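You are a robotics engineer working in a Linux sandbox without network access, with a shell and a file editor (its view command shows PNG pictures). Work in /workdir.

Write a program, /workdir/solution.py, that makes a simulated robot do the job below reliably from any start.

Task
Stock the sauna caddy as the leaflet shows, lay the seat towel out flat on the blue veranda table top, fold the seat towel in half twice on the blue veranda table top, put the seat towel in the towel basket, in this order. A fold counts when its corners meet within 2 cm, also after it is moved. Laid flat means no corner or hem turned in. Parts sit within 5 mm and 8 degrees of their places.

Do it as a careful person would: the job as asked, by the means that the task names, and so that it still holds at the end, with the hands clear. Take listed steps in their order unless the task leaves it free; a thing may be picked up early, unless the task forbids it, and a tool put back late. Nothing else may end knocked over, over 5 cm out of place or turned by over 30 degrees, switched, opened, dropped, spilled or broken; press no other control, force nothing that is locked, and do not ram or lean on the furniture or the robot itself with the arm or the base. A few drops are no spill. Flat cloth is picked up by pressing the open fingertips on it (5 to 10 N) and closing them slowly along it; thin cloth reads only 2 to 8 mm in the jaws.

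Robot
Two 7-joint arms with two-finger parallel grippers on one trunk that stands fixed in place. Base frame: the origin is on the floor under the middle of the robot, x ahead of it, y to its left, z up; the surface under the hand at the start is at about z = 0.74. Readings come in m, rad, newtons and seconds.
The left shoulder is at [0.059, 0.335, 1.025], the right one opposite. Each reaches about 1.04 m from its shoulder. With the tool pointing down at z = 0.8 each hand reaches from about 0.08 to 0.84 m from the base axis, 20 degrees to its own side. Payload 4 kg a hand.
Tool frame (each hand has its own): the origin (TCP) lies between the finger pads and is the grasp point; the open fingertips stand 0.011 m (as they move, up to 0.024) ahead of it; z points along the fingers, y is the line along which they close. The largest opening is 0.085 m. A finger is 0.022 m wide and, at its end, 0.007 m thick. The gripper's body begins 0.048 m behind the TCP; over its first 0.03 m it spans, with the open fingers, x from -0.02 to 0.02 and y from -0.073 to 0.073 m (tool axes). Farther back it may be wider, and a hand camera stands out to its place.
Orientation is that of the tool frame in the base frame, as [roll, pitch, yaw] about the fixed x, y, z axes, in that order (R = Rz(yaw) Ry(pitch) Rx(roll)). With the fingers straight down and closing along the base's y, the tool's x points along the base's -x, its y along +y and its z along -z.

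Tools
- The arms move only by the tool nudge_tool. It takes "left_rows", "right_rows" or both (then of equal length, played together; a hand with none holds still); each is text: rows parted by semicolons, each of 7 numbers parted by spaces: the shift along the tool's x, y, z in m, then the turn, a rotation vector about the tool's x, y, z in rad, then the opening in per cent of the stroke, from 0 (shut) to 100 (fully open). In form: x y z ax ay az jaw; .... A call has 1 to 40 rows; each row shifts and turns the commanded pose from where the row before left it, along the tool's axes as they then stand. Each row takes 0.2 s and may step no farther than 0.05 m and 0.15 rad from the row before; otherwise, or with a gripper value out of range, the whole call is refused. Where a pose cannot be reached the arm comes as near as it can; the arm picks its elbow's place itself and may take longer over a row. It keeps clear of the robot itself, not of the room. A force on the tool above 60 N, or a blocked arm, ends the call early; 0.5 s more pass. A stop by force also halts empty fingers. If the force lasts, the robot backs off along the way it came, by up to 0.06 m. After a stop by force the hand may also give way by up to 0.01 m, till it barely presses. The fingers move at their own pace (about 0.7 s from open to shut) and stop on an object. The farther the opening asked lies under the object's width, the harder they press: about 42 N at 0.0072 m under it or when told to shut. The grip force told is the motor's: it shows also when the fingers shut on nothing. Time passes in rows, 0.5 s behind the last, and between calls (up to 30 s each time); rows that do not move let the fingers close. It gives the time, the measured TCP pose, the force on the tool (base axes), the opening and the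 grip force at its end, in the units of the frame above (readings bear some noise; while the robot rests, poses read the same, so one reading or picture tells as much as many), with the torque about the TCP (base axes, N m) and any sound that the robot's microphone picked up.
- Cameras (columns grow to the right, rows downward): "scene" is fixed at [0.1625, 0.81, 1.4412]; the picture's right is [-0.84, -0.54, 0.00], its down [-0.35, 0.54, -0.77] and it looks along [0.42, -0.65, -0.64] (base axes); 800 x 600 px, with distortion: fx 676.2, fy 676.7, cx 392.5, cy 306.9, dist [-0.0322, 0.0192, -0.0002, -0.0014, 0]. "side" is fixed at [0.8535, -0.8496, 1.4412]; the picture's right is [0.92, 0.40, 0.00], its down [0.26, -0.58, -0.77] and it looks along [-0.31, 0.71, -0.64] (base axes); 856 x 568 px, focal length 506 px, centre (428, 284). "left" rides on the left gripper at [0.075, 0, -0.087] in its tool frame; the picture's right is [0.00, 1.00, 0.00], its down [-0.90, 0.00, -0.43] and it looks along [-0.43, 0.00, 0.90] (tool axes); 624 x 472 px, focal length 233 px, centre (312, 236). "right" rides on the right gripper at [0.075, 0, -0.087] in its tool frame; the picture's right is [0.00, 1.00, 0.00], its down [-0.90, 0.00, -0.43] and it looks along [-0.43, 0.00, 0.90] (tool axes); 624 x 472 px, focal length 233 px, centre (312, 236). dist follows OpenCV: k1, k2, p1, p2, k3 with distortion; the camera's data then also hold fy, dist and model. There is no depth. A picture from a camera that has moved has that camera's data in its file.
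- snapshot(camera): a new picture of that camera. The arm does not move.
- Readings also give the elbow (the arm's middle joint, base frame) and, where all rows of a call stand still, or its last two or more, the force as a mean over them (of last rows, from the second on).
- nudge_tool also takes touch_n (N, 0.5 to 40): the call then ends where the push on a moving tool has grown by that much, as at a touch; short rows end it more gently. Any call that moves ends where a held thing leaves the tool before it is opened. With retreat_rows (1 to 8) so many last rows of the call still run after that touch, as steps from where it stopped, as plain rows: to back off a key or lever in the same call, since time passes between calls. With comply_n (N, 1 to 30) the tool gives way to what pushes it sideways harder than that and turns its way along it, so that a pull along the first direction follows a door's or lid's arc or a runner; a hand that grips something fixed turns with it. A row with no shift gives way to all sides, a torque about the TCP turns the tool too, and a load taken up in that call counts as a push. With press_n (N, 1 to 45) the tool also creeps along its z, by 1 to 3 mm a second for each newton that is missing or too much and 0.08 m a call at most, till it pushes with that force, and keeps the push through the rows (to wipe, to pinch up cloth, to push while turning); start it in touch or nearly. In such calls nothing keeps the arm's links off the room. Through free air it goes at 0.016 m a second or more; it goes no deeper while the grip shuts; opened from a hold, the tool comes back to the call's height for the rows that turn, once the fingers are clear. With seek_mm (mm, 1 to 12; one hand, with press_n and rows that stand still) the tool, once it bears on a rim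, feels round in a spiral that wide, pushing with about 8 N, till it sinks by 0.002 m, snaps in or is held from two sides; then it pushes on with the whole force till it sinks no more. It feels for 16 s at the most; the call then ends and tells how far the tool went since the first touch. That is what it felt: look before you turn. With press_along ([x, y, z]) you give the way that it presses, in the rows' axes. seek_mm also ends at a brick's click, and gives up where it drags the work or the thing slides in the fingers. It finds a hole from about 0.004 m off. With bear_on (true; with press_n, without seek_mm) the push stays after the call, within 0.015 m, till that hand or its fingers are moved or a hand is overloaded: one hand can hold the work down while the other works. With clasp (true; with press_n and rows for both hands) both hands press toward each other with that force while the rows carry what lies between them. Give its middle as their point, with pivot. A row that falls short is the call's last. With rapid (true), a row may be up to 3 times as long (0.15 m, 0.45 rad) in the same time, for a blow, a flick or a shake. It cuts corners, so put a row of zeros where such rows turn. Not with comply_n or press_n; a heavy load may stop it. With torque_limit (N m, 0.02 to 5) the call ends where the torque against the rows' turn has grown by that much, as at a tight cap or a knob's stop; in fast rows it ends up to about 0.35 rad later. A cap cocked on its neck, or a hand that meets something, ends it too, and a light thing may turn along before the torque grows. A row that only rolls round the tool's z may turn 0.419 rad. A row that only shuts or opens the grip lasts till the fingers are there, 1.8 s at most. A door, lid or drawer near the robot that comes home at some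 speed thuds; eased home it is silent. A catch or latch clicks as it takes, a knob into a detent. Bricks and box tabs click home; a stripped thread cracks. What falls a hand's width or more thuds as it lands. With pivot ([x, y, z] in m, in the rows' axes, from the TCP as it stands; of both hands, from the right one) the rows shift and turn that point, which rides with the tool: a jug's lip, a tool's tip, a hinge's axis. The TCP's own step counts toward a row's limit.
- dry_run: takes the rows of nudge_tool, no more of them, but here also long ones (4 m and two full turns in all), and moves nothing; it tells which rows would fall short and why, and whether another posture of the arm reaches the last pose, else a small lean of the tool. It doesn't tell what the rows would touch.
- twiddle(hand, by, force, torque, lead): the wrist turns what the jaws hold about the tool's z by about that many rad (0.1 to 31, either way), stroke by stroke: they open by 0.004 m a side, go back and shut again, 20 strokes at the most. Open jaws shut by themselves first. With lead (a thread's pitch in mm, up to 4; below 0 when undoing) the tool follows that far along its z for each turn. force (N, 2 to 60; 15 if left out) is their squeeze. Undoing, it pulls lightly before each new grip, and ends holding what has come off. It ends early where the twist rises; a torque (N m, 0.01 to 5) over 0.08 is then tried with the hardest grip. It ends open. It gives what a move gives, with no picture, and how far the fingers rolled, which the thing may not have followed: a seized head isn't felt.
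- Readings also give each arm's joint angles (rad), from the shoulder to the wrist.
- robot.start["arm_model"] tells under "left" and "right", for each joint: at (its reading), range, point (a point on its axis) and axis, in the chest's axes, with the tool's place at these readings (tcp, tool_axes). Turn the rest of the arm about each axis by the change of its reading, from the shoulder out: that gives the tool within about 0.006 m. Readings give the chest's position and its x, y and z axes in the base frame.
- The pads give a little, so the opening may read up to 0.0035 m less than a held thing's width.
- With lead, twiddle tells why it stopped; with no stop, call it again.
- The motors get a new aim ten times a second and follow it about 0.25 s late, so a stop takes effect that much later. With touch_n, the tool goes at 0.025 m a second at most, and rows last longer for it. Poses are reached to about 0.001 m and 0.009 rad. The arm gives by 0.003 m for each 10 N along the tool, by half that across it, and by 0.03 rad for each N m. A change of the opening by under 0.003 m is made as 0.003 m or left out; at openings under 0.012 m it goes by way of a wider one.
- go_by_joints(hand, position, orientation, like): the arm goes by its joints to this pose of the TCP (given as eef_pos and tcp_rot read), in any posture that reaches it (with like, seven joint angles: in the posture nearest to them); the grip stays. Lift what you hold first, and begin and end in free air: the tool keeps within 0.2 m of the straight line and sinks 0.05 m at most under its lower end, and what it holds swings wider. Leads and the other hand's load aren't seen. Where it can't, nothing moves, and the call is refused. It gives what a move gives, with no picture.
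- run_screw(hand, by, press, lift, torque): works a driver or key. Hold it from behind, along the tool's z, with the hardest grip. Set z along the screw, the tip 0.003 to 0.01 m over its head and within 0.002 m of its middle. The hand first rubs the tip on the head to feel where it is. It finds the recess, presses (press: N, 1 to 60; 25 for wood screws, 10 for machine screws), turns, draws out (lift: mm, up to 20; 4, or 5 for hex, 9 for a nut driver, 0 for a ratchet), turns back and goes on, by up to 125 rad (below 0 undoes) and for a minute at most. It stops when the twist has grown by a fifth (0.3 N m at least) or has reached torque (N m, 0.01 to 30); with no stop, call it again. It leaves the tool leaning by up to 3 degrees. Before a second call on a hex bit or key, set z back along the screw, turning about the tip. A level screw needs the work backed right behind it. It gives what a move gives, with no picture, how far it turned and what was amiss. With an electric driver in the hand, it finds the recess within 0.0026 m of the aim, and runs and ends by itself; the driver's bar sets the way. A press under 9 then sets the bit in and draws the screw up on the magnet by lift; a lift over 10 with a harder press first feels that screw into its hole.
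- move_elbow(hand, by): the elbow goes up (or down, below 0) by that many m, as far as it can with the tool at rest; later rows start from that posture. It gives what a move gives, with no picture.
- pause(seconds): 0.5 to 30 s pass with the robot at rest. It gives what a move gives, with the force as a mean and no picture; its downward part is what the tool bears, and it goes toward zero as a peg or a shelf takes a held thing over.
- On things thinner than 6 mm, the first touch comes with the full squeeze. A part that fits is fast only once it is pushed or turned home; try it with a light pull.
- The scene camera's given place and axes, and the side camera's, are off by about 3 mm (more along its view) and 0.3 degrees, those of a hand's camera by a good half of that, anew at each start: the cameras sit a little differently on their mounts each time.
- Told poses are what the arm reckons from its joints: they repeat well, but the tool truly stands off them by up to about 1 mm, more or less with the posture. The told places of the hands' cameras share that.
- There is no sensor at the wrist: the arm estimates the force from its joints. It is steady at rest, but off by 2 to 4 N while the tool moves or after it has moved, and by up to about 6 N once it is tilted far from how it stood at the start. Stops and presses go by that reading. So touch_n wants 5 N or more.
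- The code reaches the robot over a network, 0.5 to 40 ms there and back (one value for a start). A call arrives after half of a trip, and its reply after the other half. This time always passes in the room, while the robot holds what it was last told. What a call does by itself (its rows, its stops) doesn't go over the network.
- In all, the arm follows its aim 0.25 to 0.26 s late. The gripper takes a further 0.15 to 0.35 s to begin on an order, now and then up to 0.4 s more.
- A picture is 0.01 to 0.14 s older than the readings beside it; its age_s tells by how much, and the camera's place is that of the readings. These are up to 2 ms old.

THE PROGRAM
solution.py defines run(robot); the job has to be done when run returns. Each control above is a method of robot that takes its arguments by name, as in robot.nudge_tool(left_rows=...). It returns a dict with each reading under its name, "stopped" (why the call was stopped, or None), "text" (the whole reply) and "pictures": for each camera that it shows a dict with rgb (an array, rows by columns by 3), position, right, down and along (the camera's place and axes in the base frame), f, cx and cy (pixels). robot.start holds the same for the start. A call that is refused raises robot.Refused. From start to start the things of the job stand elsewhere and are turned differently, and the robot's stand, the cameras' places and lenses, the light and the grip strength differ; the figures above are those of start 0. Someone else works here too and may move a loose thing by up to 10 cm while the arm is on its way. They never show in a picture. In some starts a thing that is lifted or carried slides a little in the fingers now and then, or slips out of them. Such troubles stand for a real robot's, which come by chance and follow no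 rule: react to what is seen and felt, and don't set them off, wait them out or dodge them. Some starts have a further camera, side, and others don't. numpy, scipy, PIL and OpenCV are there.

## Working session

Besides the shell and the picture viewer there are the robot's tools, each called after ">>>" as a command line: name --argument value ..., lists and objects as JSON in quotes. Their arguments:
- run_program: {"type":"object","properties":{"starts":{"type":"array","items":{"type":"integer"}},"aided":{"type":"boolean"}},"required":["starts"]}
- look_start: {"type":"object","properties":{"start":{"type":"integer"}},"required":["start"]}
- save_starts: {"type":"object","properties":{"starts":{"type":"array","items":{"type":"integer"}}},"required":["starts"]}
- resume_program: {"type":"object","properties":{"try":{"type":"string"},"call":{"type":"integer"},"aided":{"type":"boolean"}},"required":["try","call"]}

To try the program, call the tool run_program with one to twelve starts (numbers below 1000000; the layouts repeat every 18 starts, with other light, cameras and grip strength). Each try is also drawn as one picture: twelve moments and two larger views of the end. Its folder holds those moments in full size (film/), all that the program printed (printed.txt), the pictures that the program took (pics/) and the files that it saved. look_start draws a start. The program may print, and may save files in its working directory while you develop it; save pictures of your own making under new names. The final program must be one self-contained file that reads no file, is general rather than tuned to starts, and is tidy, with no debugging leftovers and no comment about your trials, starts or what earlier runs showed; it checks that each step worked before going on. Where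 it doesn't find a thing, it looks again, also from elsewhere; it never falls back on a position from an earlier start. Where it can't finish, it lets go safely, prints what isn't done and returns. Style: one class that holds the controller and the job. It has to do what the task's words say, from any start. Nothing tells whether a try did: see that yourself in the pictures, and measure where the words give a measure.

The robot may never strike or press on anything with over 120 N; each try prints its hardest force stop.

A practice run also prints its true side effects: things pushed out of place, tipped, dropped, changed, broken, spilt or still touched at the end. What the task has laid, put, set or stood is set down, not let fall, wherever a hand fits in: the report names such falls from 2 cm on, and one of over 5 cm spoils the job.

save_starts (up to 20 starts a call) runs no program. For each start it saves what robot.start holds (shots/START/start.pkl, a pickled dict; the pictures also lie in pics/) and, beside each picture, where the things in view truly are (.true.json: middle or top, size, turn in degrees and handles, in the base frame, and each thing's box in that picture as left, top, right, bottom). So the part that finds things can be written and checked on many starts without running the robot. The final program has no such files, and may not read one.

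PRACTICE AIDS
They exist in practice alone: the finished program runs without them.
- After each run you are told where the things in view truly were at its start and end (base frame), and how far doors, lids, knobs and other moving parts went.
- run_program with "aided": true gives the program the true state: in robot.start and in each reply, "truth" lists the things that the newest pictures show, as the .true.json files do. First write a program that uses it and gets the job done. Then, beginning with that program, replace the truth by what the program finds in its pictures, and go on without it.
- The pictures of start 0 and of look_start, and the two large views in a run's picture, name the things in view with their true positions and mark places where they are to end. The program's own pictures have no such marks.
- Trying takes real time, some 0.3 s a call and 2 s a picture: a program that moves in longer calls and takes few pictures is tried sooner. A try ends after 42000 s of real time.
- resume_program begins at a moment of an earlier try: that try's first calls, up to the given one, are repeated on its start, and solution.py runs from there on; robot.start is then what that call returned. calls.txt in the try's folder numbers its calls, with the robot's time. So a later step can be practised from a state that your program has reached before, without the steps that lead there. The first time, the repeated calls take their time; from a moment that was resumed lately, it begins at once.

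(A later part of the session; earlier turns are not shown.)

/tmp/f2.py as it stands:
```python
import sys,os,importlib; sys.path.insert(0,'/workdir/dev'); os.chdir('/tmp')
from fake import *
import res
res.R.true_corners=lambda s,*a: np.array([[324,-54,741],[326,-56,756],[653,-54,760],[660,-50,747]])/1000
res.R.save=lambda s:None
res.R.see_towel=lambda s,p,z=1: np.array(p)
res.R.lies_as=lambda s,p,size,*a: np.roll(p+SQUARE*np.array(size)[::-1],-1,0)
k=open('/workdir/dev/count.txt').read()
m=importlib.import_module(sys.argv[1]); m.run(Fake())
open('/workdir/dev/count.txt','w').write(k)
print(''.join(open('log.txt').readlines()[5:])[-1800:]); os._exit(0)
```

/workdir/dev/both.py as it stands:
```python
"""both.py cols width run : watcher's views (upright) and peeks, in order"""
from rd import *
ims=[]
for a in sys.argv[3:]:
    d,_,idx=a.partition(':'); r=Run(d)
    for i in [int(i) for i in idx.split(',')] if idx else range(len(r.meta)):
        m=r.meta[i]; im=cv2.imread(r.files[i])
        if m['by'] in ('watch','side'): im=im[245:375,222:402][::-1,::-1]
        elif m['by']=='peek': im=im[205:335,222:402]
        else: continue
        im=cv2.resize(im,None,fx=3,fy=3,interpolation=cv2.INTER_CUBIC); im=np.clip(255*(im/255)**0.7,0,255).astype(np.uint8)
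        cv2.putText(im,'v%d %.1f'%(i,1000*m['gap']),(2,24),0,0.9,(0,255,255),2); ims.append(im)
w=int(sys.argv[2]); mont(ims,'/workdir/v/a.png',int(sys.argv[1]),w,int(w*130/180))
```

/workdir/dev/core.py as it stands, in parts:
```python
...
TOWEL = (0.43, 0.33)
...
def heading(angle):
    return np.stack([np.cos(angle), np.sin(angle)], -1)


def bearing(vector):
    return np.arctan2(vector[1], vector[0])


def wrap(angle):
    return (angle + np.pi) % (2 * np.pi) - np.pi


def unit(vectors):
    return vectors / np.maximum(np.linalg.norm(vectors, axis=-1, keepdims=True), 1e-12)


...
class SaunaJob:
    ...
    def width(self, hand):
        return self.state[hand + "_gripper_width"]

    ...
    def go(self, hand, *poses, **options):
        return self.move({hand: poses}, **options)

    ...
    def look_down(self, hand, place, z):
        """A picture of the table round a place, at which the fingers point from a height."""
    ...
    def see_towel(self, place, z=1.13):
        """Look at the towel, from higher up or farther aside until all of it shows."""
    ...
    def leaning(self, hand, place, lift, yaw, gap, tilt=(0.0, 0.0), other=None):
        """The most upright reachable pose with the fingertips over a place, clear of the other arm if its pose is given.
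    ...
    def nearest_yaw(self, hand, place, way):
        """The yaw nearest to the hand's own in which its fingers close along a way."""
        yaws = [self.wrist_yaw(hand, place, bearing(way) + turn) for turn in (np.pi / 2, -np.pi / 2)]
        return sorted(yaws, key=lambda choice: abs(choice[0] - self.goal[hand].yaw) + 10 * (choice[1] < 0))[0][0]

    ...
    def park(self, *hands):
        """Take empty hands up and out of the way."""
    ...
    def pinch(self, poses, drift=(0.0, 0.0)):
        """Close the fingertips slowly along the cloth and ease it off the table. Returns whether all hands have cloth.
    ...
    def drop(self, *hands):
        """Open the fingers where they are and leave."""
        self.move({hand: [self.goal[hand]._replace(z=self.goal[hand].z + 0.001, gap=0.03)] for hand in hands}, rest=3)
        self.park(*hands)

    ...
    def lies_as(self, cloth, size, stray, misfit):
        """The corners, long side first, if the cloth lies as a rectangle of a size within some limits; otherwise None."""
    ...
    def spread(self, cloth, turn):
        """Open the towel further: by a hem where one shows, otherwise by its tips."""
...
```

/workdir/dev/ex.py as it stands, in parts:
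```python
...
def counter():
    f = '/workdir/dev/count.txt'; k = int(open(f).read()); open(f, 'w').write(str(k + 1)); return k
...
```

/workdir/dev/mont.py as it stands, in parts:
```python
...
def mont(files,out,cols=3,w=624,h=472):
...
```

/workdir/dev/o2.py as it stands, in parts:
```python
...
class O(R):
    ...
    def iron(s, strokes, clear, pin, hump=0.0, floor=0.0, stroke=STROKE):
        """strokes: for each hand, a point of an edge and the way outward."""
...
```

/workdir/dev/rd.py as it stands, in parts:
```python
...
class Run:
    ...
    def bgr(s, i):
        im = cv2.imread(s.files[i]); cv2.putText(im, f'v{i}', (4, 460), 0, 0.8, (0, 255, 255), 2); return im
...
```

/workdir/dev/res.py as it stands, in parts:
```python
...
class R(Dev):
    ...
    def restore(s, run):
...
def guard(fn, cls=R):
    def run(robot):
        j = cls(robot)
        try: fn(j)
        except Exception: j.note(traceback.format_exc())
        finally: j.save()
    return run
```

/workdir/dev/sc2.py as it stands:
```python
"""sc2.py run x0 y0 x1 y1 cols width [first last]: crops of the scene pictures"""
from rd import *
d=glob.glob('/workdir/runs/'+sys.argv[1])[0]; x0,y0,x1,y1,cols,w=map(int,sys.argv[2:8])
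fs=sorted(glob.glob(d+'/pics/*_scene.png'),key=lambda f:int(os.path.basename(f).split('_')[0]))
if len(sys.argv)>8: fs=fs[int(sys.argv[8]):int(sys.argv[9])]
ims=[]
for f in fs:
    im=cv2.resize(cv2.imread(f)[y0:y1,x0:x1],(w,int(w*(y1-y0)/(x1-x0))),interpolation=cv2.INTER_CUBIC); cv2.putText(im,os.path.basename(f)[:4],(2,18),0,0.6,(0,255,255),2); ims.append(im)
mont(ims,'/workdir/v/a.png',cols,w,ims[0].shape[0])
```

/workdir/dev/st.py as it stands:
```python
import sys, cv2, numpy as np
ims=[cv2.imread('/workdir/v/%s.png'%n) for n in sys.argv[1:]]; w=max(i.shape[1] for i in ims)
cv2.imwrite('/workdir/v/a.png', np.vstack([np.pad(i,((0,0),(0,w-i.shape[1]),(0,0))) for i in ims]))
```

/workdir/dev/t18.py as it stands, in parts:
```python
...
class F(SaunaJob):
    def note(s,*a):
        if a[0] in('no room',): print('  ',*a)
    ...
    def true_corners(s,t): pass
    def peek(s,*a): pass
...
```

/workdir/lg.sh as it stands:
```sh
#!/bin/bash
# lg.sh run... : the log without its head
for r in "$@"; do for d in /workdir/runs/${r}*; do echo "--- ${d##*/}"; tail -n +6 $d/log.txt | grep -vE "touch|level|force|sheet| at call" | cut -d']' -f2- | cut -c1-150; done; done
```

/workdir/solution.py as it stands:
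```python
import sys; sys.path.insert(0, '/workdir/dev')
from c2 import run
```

```bash
cd /workdir/dev; cat > cp.py <<'E'
"""stow by the corner cluster"""
from o2 import *
import o2
class P(O):
    def stow(s, corners):
        hand, depth = 'right', s.DEPTH3
        k = int(np.argmin(corners.sum(1)))
        tip, middle = corners[k], corners.mean(0)
        way, gap, length = unit(tip - middle), depth + s.OUTSIDE, np.hypot(*TOWEL) / 2 - depth
        grip = tip - depth * way
        yaw = s.nearest_yaw(hand, grip, way)
        pose = s.leaning(hand, grip + gap / 2 * way, 0.0, yaw, gap, -s.TILT3 * way)
        s.park('left')
        s.go(hand, *(pose._replace(z=pose.z + lift) for lift in (0.1, 0.025)), rest=1); s.peek(hand)
        if not s.pinch({hand: pose}, -way): return s.drop(hand)
        s.true_corners('pinched')
        along = heading(s.basket[2] - np.arctan2(TOWEL[1], TOWEL[0]) + s.BIAS)
        turn = wrap(bearing(along) - bearing(way))
        end = s.basket[:2] + (np.hypot(*TOWEL) / 4 - depth + s.AHEAD) * heading(bearing(along) - s.BIAS)
        at = lambda back, lift, gap=0.0: s.leaning(hand, end - back * along, lift + 0.005, yaw + turn, gap)
        s.go(hand, s.leaning(hand, grip - 0.02 * way, 0.06, yaw, 0.0), pace=0.015, rest=1); s.note('w', s.width(hand)); s.peek(hand)
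        if s.LOW:
            s.go(hand, at(0.3, s.LOW), pace=0.015); s.true_corners('hung')
            s.go(hand, at(0.15, s.LOW), pace=0.02); s.true_corners('over')
            s.go(hand, at(0.07, 0.06), pace=0.02); s.true_corners('landing')
        else:
            s.go(hand, s.leaning(hand, grip - 0.1 * way, 0.17, yaw, 0.0), s.leaning(hand, middle, length + 0.05, yaw, 0.0), pace=0.03); s.true_corners('hung')
            s.go(hand, at(length - s.BACK, length + 0.06), pace=0.025, rest=4); s.true_corners('over')
            s.go(hand, at(length - s.BACK, length), at(0.085, 0.13), pace=0.02); s.true_corners('landing')
        s.go(hand, at(0.015, 0.03), at(0.0, 0.01), pace=0.02, rest=1); s.true_corners('down'); s.peek(hand)
        s.go(hand, at(-0.01, 0.01, 0.036), rest=3); s.peek(hand)
        s.go(hand, at(-0.01, 0.08, 0.036)); s.note('== left', spread(s.true_corners('left')))
        s.iron({hand: (end + depth * along, along)}, s.CLEAR3, s.PIN3, floor=0.005, stroke=s.PIN3 + 0.002)
def main(j):
    j.restore('012_start11'); k = counter(); v = VARIANTS[k % len(VARIANTS)]
    j.__dict__.update(o2.BASE); j.__dict__.update(BASE); j.__dict__.update(v); j.note('VAR', v)
    corners = j.lies_as(j.see_towel(j.site + (-0.08, -0.1), 1.0), np.array(TOWEL) / 2, 0.03, 0.04); j.true_corners('quarter')
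    j.stow(corners); j.look_down('right', j.basket[:2], 0.95); j.note('== stowed', spread(j.true_corners('stowed')))
BASE = dict(DEPTH3=0.06, OUTSIDE=0.014, TILT3=0.06, BACK=0.04, AHEAD=0.005, BIAS=0.0, LOW=0, PIN3=0.075, CLEAR3=0.004)
VARIANTS = [dict(), dict(LOW=0.09)]
run = guard(main, P)
E
python -u /tmp/f2.py cp 2>&1 | tail -4; echo 0 > count.txt; sed -i 's/from c2/from cp/' ../solution.py
cat > last.py <<'E'
"""last.py width run...: the last hand picture of each run"""
from rd import *
w=int(sys.argv[1]); ims=[]
for a in sys.argv[2:]:
    r=Run(a); ims.append(r.bgr(len(r.meta)-1)[20:340,130:494])
mont(ims,'/workdir/v/a.png',min(4,len(ims)),w,int(w*320/364))
E
```

```text
[19 v4 t0 r0] level right -0.004
[21 v5 t0 r0] force [[0.0, 0.0, 0.0]]
[25 v7 t0 r0] == stowed 336
```

>>> resume_program --try "061_start11" --call 304 --aided true

```text
start 11: the program ran to its end; ended at 533 s after 36 calls; force stops 0; side effects: none; picture: runs/071_start11/film.png
truly, at the start (base frame, m): sauna caddy middle [0.518, 0.431, 0.751], turned -89.0 degrees; brown scent bottle middle [0.473, 0.252, 0.785], turned -10.0 degrees; green scent bottle middle [0.456, 0.054, 0.785], turned 76.0 degrees; grey scent bottle middle [0.583, 0.138, 0.785], turned 20.0 degrees; foot balm pot middle [0.299, 0.191, 0.766], turned 135.0 degrees; round yellow soap middle [0.364, 0.019, 0.758], turned -65.0 degrees; round bath brush middle [0.482, 0.181, 0.773], turned -59.0 degrees; berry cordial can middle [0.591, 0.212, 0.786], turned 46.0 degrees; berry cordial can middle [0.641, -0.006, 0.786], turned 26.0 degrees; seat towel middle [0.446, -0.115, 0.759], its own corners [[0.456, -0.01, 0.741], [0.511, -0.158, 0.741], [0.392, -0.23, 0.742], [0.347, -0.063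, 0.756]], 27% lying open; blue veranda table top top [0.62, -0.05, 0.74], turned -90.0 degrees; towel basket top [0.538, -0.43, 0.745], turned -114.0 degrees; towel basket middle [0.538, -0.43, 0.76], turned -114.0 degrees; sauna caddy leaflet middle [0.83, 0.223, 0.873], turned -95.0 degrees
truly, at the end (base frame, m): sauna caddy middle [0.518, 0.431, 0.751], turned -89.0 degrees; brown scent bottle middle [0.561, 0.468, 0.793], turned -92.0 degrees; green scent bottle middle [0.563, 0.397, 0.793], turned 136.0 degrees; grey scent bottle middle [0.483, 0.466, 0.793], turned 19.0 degrees; foot balm pot middle [0.484, 0.395, 0.774], turned 135.0 degrees; round yellow soap middle [0.405, 0.463, 0.766], turned -65.0 degrees; round bath brush middle [0.407, 0.393, 0.781], turned -59.0 degrees; berry cordial can middle [0.639, 0.399, 0.794], turned 39.0 degrees; berry cordial can middle [0.637, 0.47, 0.794], turned 25.0 degrees; seat towel middle [0.547, -0.443, 0.758], its own corners [[0.573, -0.544, 0.764], [0.578, -0.533, 0.746], [0.583, -0.539, 0.757], [0.592, -0.547, 0.751]], 19% lying open; blue veranda table top top [0.62, -0.05, 0.74], turned -90.0 degrees; towel basket top [0.538, -0.43, 0.745], turned -114.0 degrees; towel basket middle [0.538, -0.43, 0.76], turned -114.0 degrees
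```

>>> resume_program --try "061_start11" --call 304 --aided true

```text
start 11: the program ran to its end; ended at 531 s after 36 calls; force stops 0; side effects: none; picture: runs/072_start11/film.png
truly, at the start (base frame, m): sauna caddy middle [0.518, 0.431, 0.751], turned -89.0 degrees; brown scent bottle middle [0.473, 0.252, 0.785], turned -10.0 degrees; green scent bottle middle [0.456, 0.054, 0.785], turned 76.0 degrees; grey scent bottle middle [0.583, 0.138, 0.785], turned 20.0 degrees; foot balm pot middle [0.299, 0.191, 0.766], turned 135.0 degrees; round yellow soap middle [0.364, 0.019, 0.758], turned -65.0 degrees; round bath brush middle [0.482, 0.181, 0.773], turned -59.0 degrees; berry cordial can middle [0.591, 0.212, 0.786], turned 46.0 degrees; berry cordial can middle [0.641, -0.006, 0.786], turned 26.0 degrees; seat towel middle [0.446, -0.115, 0.759], its own corners [[0.456, -0.01, 0.741], [0.511, -0.158, 0.741], [0.392, -0.23, 0.742], [0.347, -0.063, 0.756]], 27% lying open; blue veranda table top top [0.62, -0.05, 0.74], turned -90.0 degrees; towel basket top [0.538, -0.43, 0.745], turned -114.0 degrees; towel basket middle [0.538, -0.43, 0.76], turned -114.0 degrees; sauna caddy leaflet middle [0.83, 0.223, 0.873], turned -95.0 degrees
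truly, at the end (base frame, m): sauna caddy middle [0.518, 0.431, 0.751], turned -89.0 degrees; brown scent bottle middle [0.561, 0.468, 0.793], turned -92.0 degrees; green scent bottle middle [0.563, 0.397, 0.793], turned 136.0 degrees; grey scent bottle middle [0.483, 0.466, 0.793], turned 19.0 degrees; foot balm pot middle [0.484, 0.395, 0.774], turned 135.0 degrees; round yellow soap middle [0.405, 0.463, 0.766], turned -65.0 degrees; round bath brush middle [0.407, 0.393, 0.781], turned -59.0 degrees; berry cordial can middle [0.639, 0.399, 0.794], turned 39.0 degrees; berry cordial can middle [0.637, 0.47, 0.794], turned 25.0 degrees; seat towel middle [0.561, -0.422, 0.752], its own corners [[0.576, -0.554, 0.765], [0.572, -0.538, 0.746], [0.573, -0.541, 0.753], [0.583, -0.543, 0.746]], 25% lying open; blue veranda table top top [0.62, -0.05, 0.74], turned -90.0 degrees; towel basket top [0.538, -0.43, 0.745], turned -114.0 degrees; towel basket middle [0.538, -0.43, 0.76], turned -114.0 degrees
```

```bash
cd /workdir; ./lg.sh 071 072; cd dev; python sc2.py '071*' 440 60 680 330 7 230 -7 99; cp ../v/a.png ../v/b.png; python sc2.py '072*' 440 60 680 330 7 230 -7 99; cp ../v/a.png ../v/c.png; python both.py 7 230 '071*' '072*'; cp ../v/a.png ../v/d.png; python last.py 400 '071*' '072*'; python st.py b c d a
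```

```text
--- 071_start11
 VAR {}
 C quarter [[318, -151, 17], [317, -158, 0], [318, -151, 4], [322, -165, 9]] 0.761
 shut [(0.0058, [-0.7, -4.4, 16.5])]
 eased [0.005]
 C pinched [[339, -110, 43], [348, -117, 8], [346, -116, 26], [353, -122, 18]] 0.784
 w 0.005
 C hung [[392, -42, 295], [399, -50, 261], [397, -48, 279], [405, -55, 270]] 1.036
 C over [[477, -343, 310], [488, -347, 276], [486, -346, 294], [496, -348, 285]] 1.051
 C landing [[519, -415, 169], [529, -420, 135], [527, -419, 152], [536, -422, 144]] 0.91
 C down [[561, -489, 51], [570, -496, 17], [568, -494, 34], [577, -499, 26]] 0.793
 C left [[575, -537, 35], [575, -531, 7], [584, -535, 25], [593, -542, 18]] 0.789
 == left 28
 C ironed [[573, -544, 23], [578, -533, 5], [583, -539, 16], [592, -547, 10]] 0.789
 C stowed [[573, -544, 23], [578, -533, 5], [583, -539, 16], [592, -547, 10]] 0.789
 == stowed 23
--- 072_start11
 VAR {'LOW': 0.09}
 C quarter [[318, -151, 17], [317, -158, 0], [318, -151, 4], [322, -165, 9]] 0.761
 shut [(0.0076, [-1.7, -5.6, 16.5])]
 eased [0.0065]
 C pinched [[345, -113, 46], [350, -117, 9], [348, -117, 29], [355, -122, 18]] 0.787
 w 0.0065
 C hung [[420, -235, 132], [428, -236, 95], [426, -235, 115], [435, -235, 104]] 0.873
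 C over [[492, -362, 132], [499, -365, 95], [497, -364, 115], [506, -367, 104]] 0.873
 C landing [[531, -431, 103], [537, -435, 65], [536, -434, 85], [544, -437, 75]] 0.844
 C down [[566, -491, 52], [571, -496, 15], [570, -495, 35], [577, -499, 24]] 0.806
 C left [[573, -541, 37], [571, -528, 5], [574, -536, 20], [581, -539, 7]] 0.803
 == left 34
 C ironed [[576, -554, 24], [572, -538, 5], [573, -541, 12], [583, -543, 5]] 0.802
 C stowed [[576, -554, 24], [572, -538, 5], [573, -541, 12], [583, -543, 5]] 0.802
 == stowed 25
```

View /workdir/v/a.png

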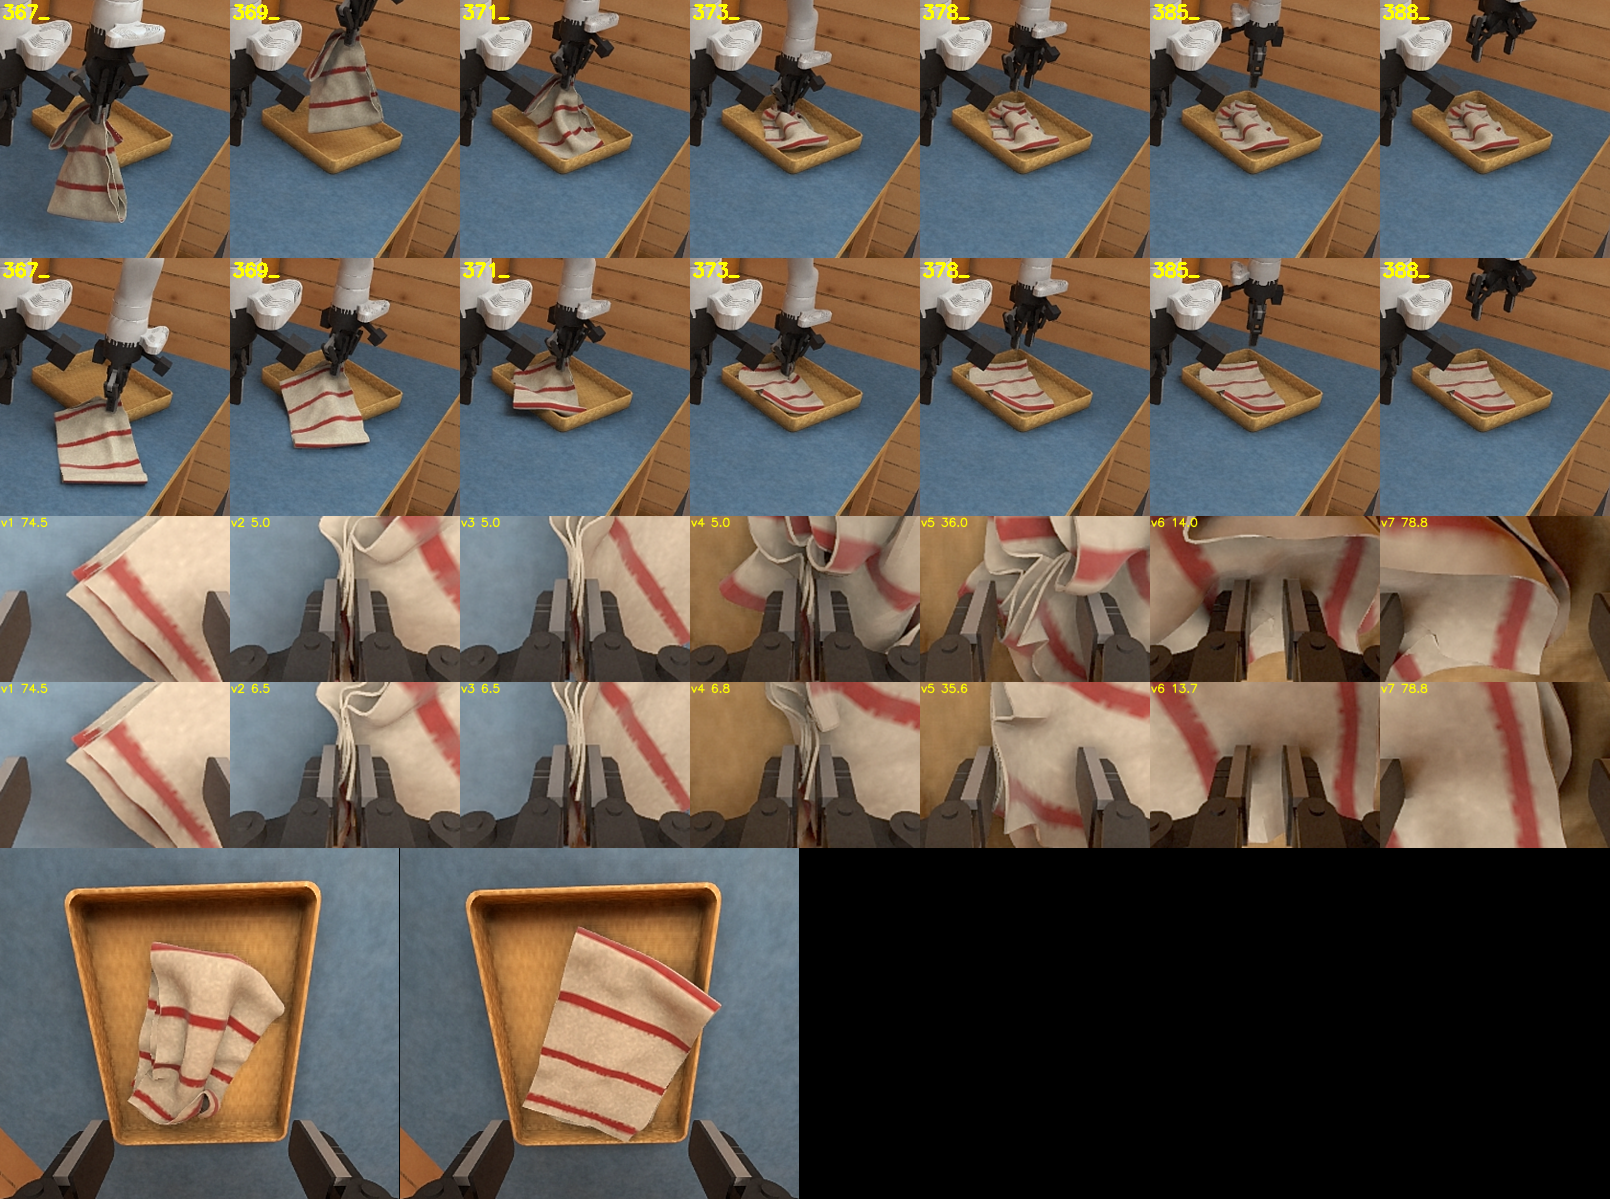

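```bash
cd /workdir/dev
sed -n 1,112p core.py; grep -n "^class \|^    def " core.py | awk -F: '{printf "%s:%s ", $1, $2}' | sed 's/    def //g; s/(self[^ ]*//g' | cut -c1-100 >/dev/null; sed -n '/^class SaunaJob/,/# ---- the caddy/p' core.py | head -215
```

```text
"""Stock the sauna caddy, then spread the seat towel, fold it twice and put it in its basket."""
from collections import namedtuple
from itertools import product

import cv2
import numpy as np
from scipy.optimize import least_squares
from scipy.spatial.distance import cdist
from scipy.spatial.transform import Rotation

TABLE = 0.74
STROKE = 0.085
UP = np.array([0.0, 0.0, 1.0])
SIDE = {"left": 1.0, "right": -1.0}
OTHER = {"left": "right", "right": "left"}
SHOULDER = {"left": np.array([0.06, 0.335, 1.025]), "right": np.array([0.06, -0.335, 1.025])}
UPPER_ARM, FOREARM = 0.421, 0.314
POSTURE = [-0.2, 0.35, -0.5, 1.45, 0.2, 1.4, 2.4]

# A hand's pose. At yaw 0 the fingers close along y and the camera is on the robot's side;
# pitch leans the fingers away from the camera, roll leans them to the left.
Pose = namedtuple("Pose", "x y z yaw pitch roll gap", defaults=(0.0, 0.0, STROKE))

# Where both hands hold the towel: their middle, the fingertips' height over the table, the direction
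# from the right hand to the left one, their distance, and how far the fingers lean forward across that line.
Hold = namedtuple("Hold", "x y lift angle span tilt", defaults=(0.0,))

# A round part: its outline as (radius, height) from the foot up, the colour of each stretch of the
# outline and of the top, the height of the fingertips on it, and its hole in the caddy's axes.
Part = namedtuple("Part", "name outline colours tips hole")
CAN = ((0.024, 0), (0.0265, 0.004), (0.0265, 0.083), (0.024, 0.092))
BOTTLE = ((0.017, 0), (0.017, 0.033), (0.017, 0.055), (0.017, 0.063), (0.0105, 0.074), (0.0115, 0.077), (0.0115, 0.09))
POT = ((0.0205, 0), (0.0205, 0.04), (0.021, 0.041), (0.021, 0.052))
SOAP = ((0.022, 0), (0.023, 0.002), (0.023, 0.034), (0.0215, 0.036))
BRUSH = ((0.0225, 0), (0.0225, 0.015), (0.024, 0.017), (0.024, 0.03), (0.011, 0.037), (0.011, 0.052),
         (0.0155, 0.054), (0.0155, 0.062), (0.012, 0.066))
PARTS = (  # in the leaflet's order
    Part("first can", CAN, (None, "red", None, "metal"), 0.05, (-0.035, 0.12)),
    Part("second can", CAN, (None, "red", None, "metal"), 0.05, (0.035, 0.12)),
    Part("green bottle", BOTTLE, ("green", None, "green", "green", None, "black", "black"), 0.036, (0.035, 0.043)),
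    Part("brown bottle", BOTTLE, ("brown", None, "brown", "brown", None, "black", "black"), 0.036, (-0.035, 0.043)),
    Part("balm pot", POT, ("white", None, "blue", "blue"), 0.026, (0.035, -0.034)),
    Part("grey bottle", BOTTLE, ("grey", None, "grey", "grey", None, "black", "black"), 0.036, (-0.035, -0.034)),
    Part("soap", SOAP, (None, "yellow", None, "yellow"), 0.0215, (-0.035, -0.111)),
    Part("brush", BRUSH, (None,) + ("wood",) * 8, 0.0215, (0.035, -0.111)),
)
CADDY_SIZE = (0.144, 0.32)
CADDY_TOP = TABLE + 0.022
CADDY_FLOOR = TABLE + 0.008
HOLE_PLAY = 0.0015
TALLEST = TABLE + 0.1
LEAFLET = (0.181, 0.42, 0.265)  # depth, width and height of the leaning sheet
BASKET = (0.275, 0.225, 0.04)
TABLE_DEPTH = 0.69
TOWEL = (0.43, 0.33)
STRIPE_PITCH = 0.068
CELL = 0.0015  # the grain of the towel's maps
HEAPED, SMOOTHED, HALVED, QUARTERED = range(4)
SQUARE = np.array([(-0.5, -0.5), (0.5, -0.5), (0.5, 0.5), (-0.5, 0.5)])

# Cloth as seen from above: its outline (counter-clockwise) and area, a map of its red stripes with the
# place of that map's first cell, and whether the picture's border cuts it.
Cloth = namedtuple("Cloth", "outline area origin red cut")

# A hem as a polyline with the cloth on its left, the length of cloth that hangs from it, and how whole it looks.
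Hem = namedtuple("Hem", "line drop merit")

# Colours as the middle and the spread of log(red / green), log(blue / green) and log(brightness).
COLOURS = {
    "table": ((-0.42, 0.26, -0.7), (0.14, 0.09, 0.6)), "black": ((0.06, -0.03, -1.45), (0.14, 0.12, 0.4)),
    "blue": ((-0.42, 0.41, -0.22), (0.15, 0.09, 0.25)), "brown": ((0.37, -0.28, -1.2), (0.14, 0.2, 0.4)),
    "green": ((-0.53, -0.42, -1.1), (0.16, 0.18, 0.45)), "grey": ((-0.02, 0.03, -0.8), (0.09, 0.08, 0.35)),
    "metal": ((0.32, -0.3, -0.55), (0.18, 0.24, 0.35)), "red": ((1.1, 0.27, -0.7), (0.35, 0.16, 0.4)),
    "white": ((0.02, -0.03, -0.45), (0.08, 0.08, 0.45)), "wood": ((0.33, -0.5, -0.3), (0.08, 0.11, 0.4)),
    "yellow": ((0.07, -0.52, -0.2), (0.09, 0.2, 0.3)),
}


def spin(angle):
    """The matrix that turns plane vectors by an angle."""
    c, s = np.cos(angle), np.sin(angle)
    return np.array([[c, -s], [s, c]])


def heading(angle):
    return np.stack([np.cos(angle), np.sin(angle)], -1)


def bearing(vector):
    return np.arctan2(vector[1], vector[0])


def wrap(angle):
    return (angle + np.pi) % (2 * np.pi) - np.pi


def unit(vectors):
    return vectors / np.maximum(np.linalg.norm(vectors, axis=-1, keepdims=True), 1e-12)


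def raised(points, z):
    """Plane points as space points at a height."""
    points = np.asarray(points, float)
    return np.concatenate([points, np.broadcast_to(z, points.shape[:-1])[..., None]], -1)


def tool_axes(pose):
    return Rotation.from_euler("ZYX", [pose.yaw, -pose.pitch, pose.roll]).as_matrix() * [-1, 1, -1]


def tip_reach(gap):
    """How far the fingertips stand ahead of the grasp point."""
class SaunaJob:
    """The controller of both arms and the job that they do."""

    def __init__(self, robot):
        self.robot = robot
        self.state = robot.start
        self.mount = {hand: np.zeros(6) for hand in SIDE}
        self.goal = {hand: Pose(0, 0, 0, 0.0) for hand in SIDE}
        for hand in SIDE:
            self.resync(hand)
        self.caddy = None
        self.leaflet = None
        self.basket = None
        self.front = None
        self.site = None
        self.hold = None
        self.twist = {}
        self.last_held = np.zeros(2)
        self.stalled = 0
        self.loose = {}
        self.stocked = []

    # ---- arms ----

    def tool(self, hand):
        """The measured place and axes of a tool."""
        return (np.array(self.state[hand + "_eef_pos"]),
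                Rotation.from_euler("xyz", self.state[hand + "_tcp_rot"]).as_matrix())

    def width(self, hand):
        return self.state[hand + "_gripper_width"]

    def resync(self, hand):
        """Take the measured pose as the hand's goal."""
        place, axes = self.tool(hand)
        yaw, pitch, roll = Rotation.from_matrix(axes * [-1, 1, -1]).as_euler("ZYX")
        old = self.goal[hand]
        self.goal[hand] = Pose(*place, old.yaw + wrap(yaw - old.yaw), -pitch, roll, old.gap)

    def move(self, paths, pace=0.045, rest=0, **options):
        """Lead each hand of `paths` through its list of poses. Returns whether they arrived."""
        rows = {hand: [] for hand in paths}
        at = {hand: self.tool(hand) for hand in paths}
        for leg in zip(*paths.values()):
            ends = dict(zip(paths, leg))
            count = max(int(np.ceil(max(np.linalg.norm(end[:3] - at[hand][0]) / pace,
                                        np.linalg.norm(np.subtract(end, self.goal[hand])[3:6]) / 0.12, 1)))
                        for hand, end in ends.items())
            for hand, end in ends.items():
                begin = np.array(self.goal[hand])
                begin[:3] = at[hand][0]
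                for share in np.arange(1, count + 1) / count:
                    pose = Pose(*(begin + share * (end - begin)))
                    place, axes = at[hand]
                    at[hand] = np.array(pose[:3]), tool_axes(pose)
                    step = np.r_[(at[hand][0] - place) @ axes, Rotation.from_matrix(axes.T @ at[hand][1]).as_rotvec()]
                    rows[hand].append((step, end.gap))
                self.goal[hand] = end
        for hand in paths:
            rows[hand] += [(np.zeros(6), self.goal[hand].gap)] * rest
        for first in range(0, len(rows[hand]), 40):
            texts = {hand + "_rows": "; ".join(" ".join(f"{v:.5f}" for v in step) + f" {100 * np.clip(gap / STROKE, 0, 1):.1f}"
                                               for step, gap in rows[hand][first:first + 40]) for hand in paths}
            self.state = self.robot.nudge_tool(**texts, **options)
            if self.state["stopped"] or "out of reach" in self.state["text"]:
                break
        arrived = not self.state["stopped"]
        for hand in paths:
            place, axes = self.tool(hand)
            miss = np.linalg.norm(place - at[hand][0])
            if self.state["stopped"] or miss > 0.01 or Rotation.from_matrix(axes.T @ at[hand][1]).magnitude() > 0.025:
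                self.resync(hand)
            arrived = arrived and miss < 0.015
        return arrived

    def go(self, hand, *poses, **options):
        return self.move({hand: poses}, **options)

    def rise(self, hand, z):
        if self.goal[hand].z < z:
            self.go(hand, self.goal[hand]._replace(z=z))

    def set_gap(self, hand, gap, rest=1):
        """Move only the fingers."""
        self.goal[hand] = self.goal[hand]._replace(gap=gap)
        row = f"0 0 0 0 0 0 {100 * np.clip(gap / STROKE, 0, 1):.1f}"
        self.state = self.robot.nudge_tool(**{hand + "_rows": "; ".join([row] * (1 + rest))})

    def wrist_yaw(self, hand, place, yaw):
        """The turn equal to yaw that the wrist can reach at a place, and how far it is from the wrist's ends."""
        azimuth = bearing(np.subtract(place[:2], SHOULDER[hand][:2]))
        wound = (SIDE[hand] * (yaw - azimuth) + 0.3) % (2 * np.pi) - 0.3
        return azimuth + SIDE[hand] * wound, min(wound - 0.12, 5.45 - wound)

    def spare_reach(self, hand, pose):
        """How far a pose lies inside what the arm's length and the wrist's bend allow."""
        arm = wrist(pose) - SHOULDER[hand]
        span = np.linalg.norm(arm)
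        slant = np.arccos(np.clip((span ** 2 + FOREARM ** 2 - UPPER_ARM ** 2) / (2 * span * FOREARM), -1, 1))
        return min(0.728 - span, span - 0.245, 0.2 * (1.95 + slant - np.arccos(arm @ tool_axes(pose)[:, 2] / span)))

    def park_pose(self, hand):
        return Pose(0.4, 0.3 * SIDE[hand], 1.12, 0.2 * SIDE[hand], gap=self.goal[hand].gap)

    def home(self, hand):
        """Go to the parking place in the usual posture."""
        pose = self.park_pose(hand)
        self.rise(hand, 1.05)
        self.state = self.robot.go_by_joints(hand=hand, position=list(pose[:3]), like=POSTURE,
                                             orientation=Rotation.from_matrix(tool_axes(pose)).as_euler("xyz").tolist())
        self.goal[hand] = pose
        self.resync(hand)

    # ---- pictures ----

    def look(self, hand):
        """A picture from a hand's camera, with its gradients and a mask of what the fingers leave free."""
        picture = self.robot.snapshot(camera=hand)["pictures"][hand]
        return self.make_view(hand, picture, self.tool(hand), self.width(hand))

    def make_view(self, hand, picture, tool, gap):
        rgb = np.asarray(picture["rgb"], np.float32) / 255
        told = np.array(picture["position"]), np.array([picture[key] for key in ("right", "down", "along")])
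        view = remounted(dict(hand=hand, rgb=rgb, told=told, f=picture["f"], tool=tool,
                              centre=np.array([picture["cx"], picture["cy"]]) - 0.5), self.mount[hand])
        soft = view["soft"] = cv2.GaussianBlur(np.sqrt(rgb), (0, 0), 0.7)
        view["gx"], view["gy"] = (cv2.Sobel(soft, cv2.CV_32F, *order) / 8 for order in ((1, 0), (0, 1)))
        logs = np.log(soft ** 2 + 0.02)
        view["tint"] = np.dstack([logs[..., 0] - logs[..., 1], logs[..., 2] - logs[..., 1], logs.max(-1)])
        free = np.ones(rgb.shape[:2], np.float32)
        for box in hand_boxes(gap)[:6]:
            corners = project(view, tool[0] + box_points([box], 1.0) @ tool[1].T)
            cv2.fillConvexPoly(free, cv2.convexHull(corners.astype(np.int32)), 0)
        view["free"] = cv2.erode(free, np.ones((9, 9), np.uint8), borderType=cv2.BORDER_CONSTANT, borderValue=0)
        return view

    # ---- the caddy ----
```

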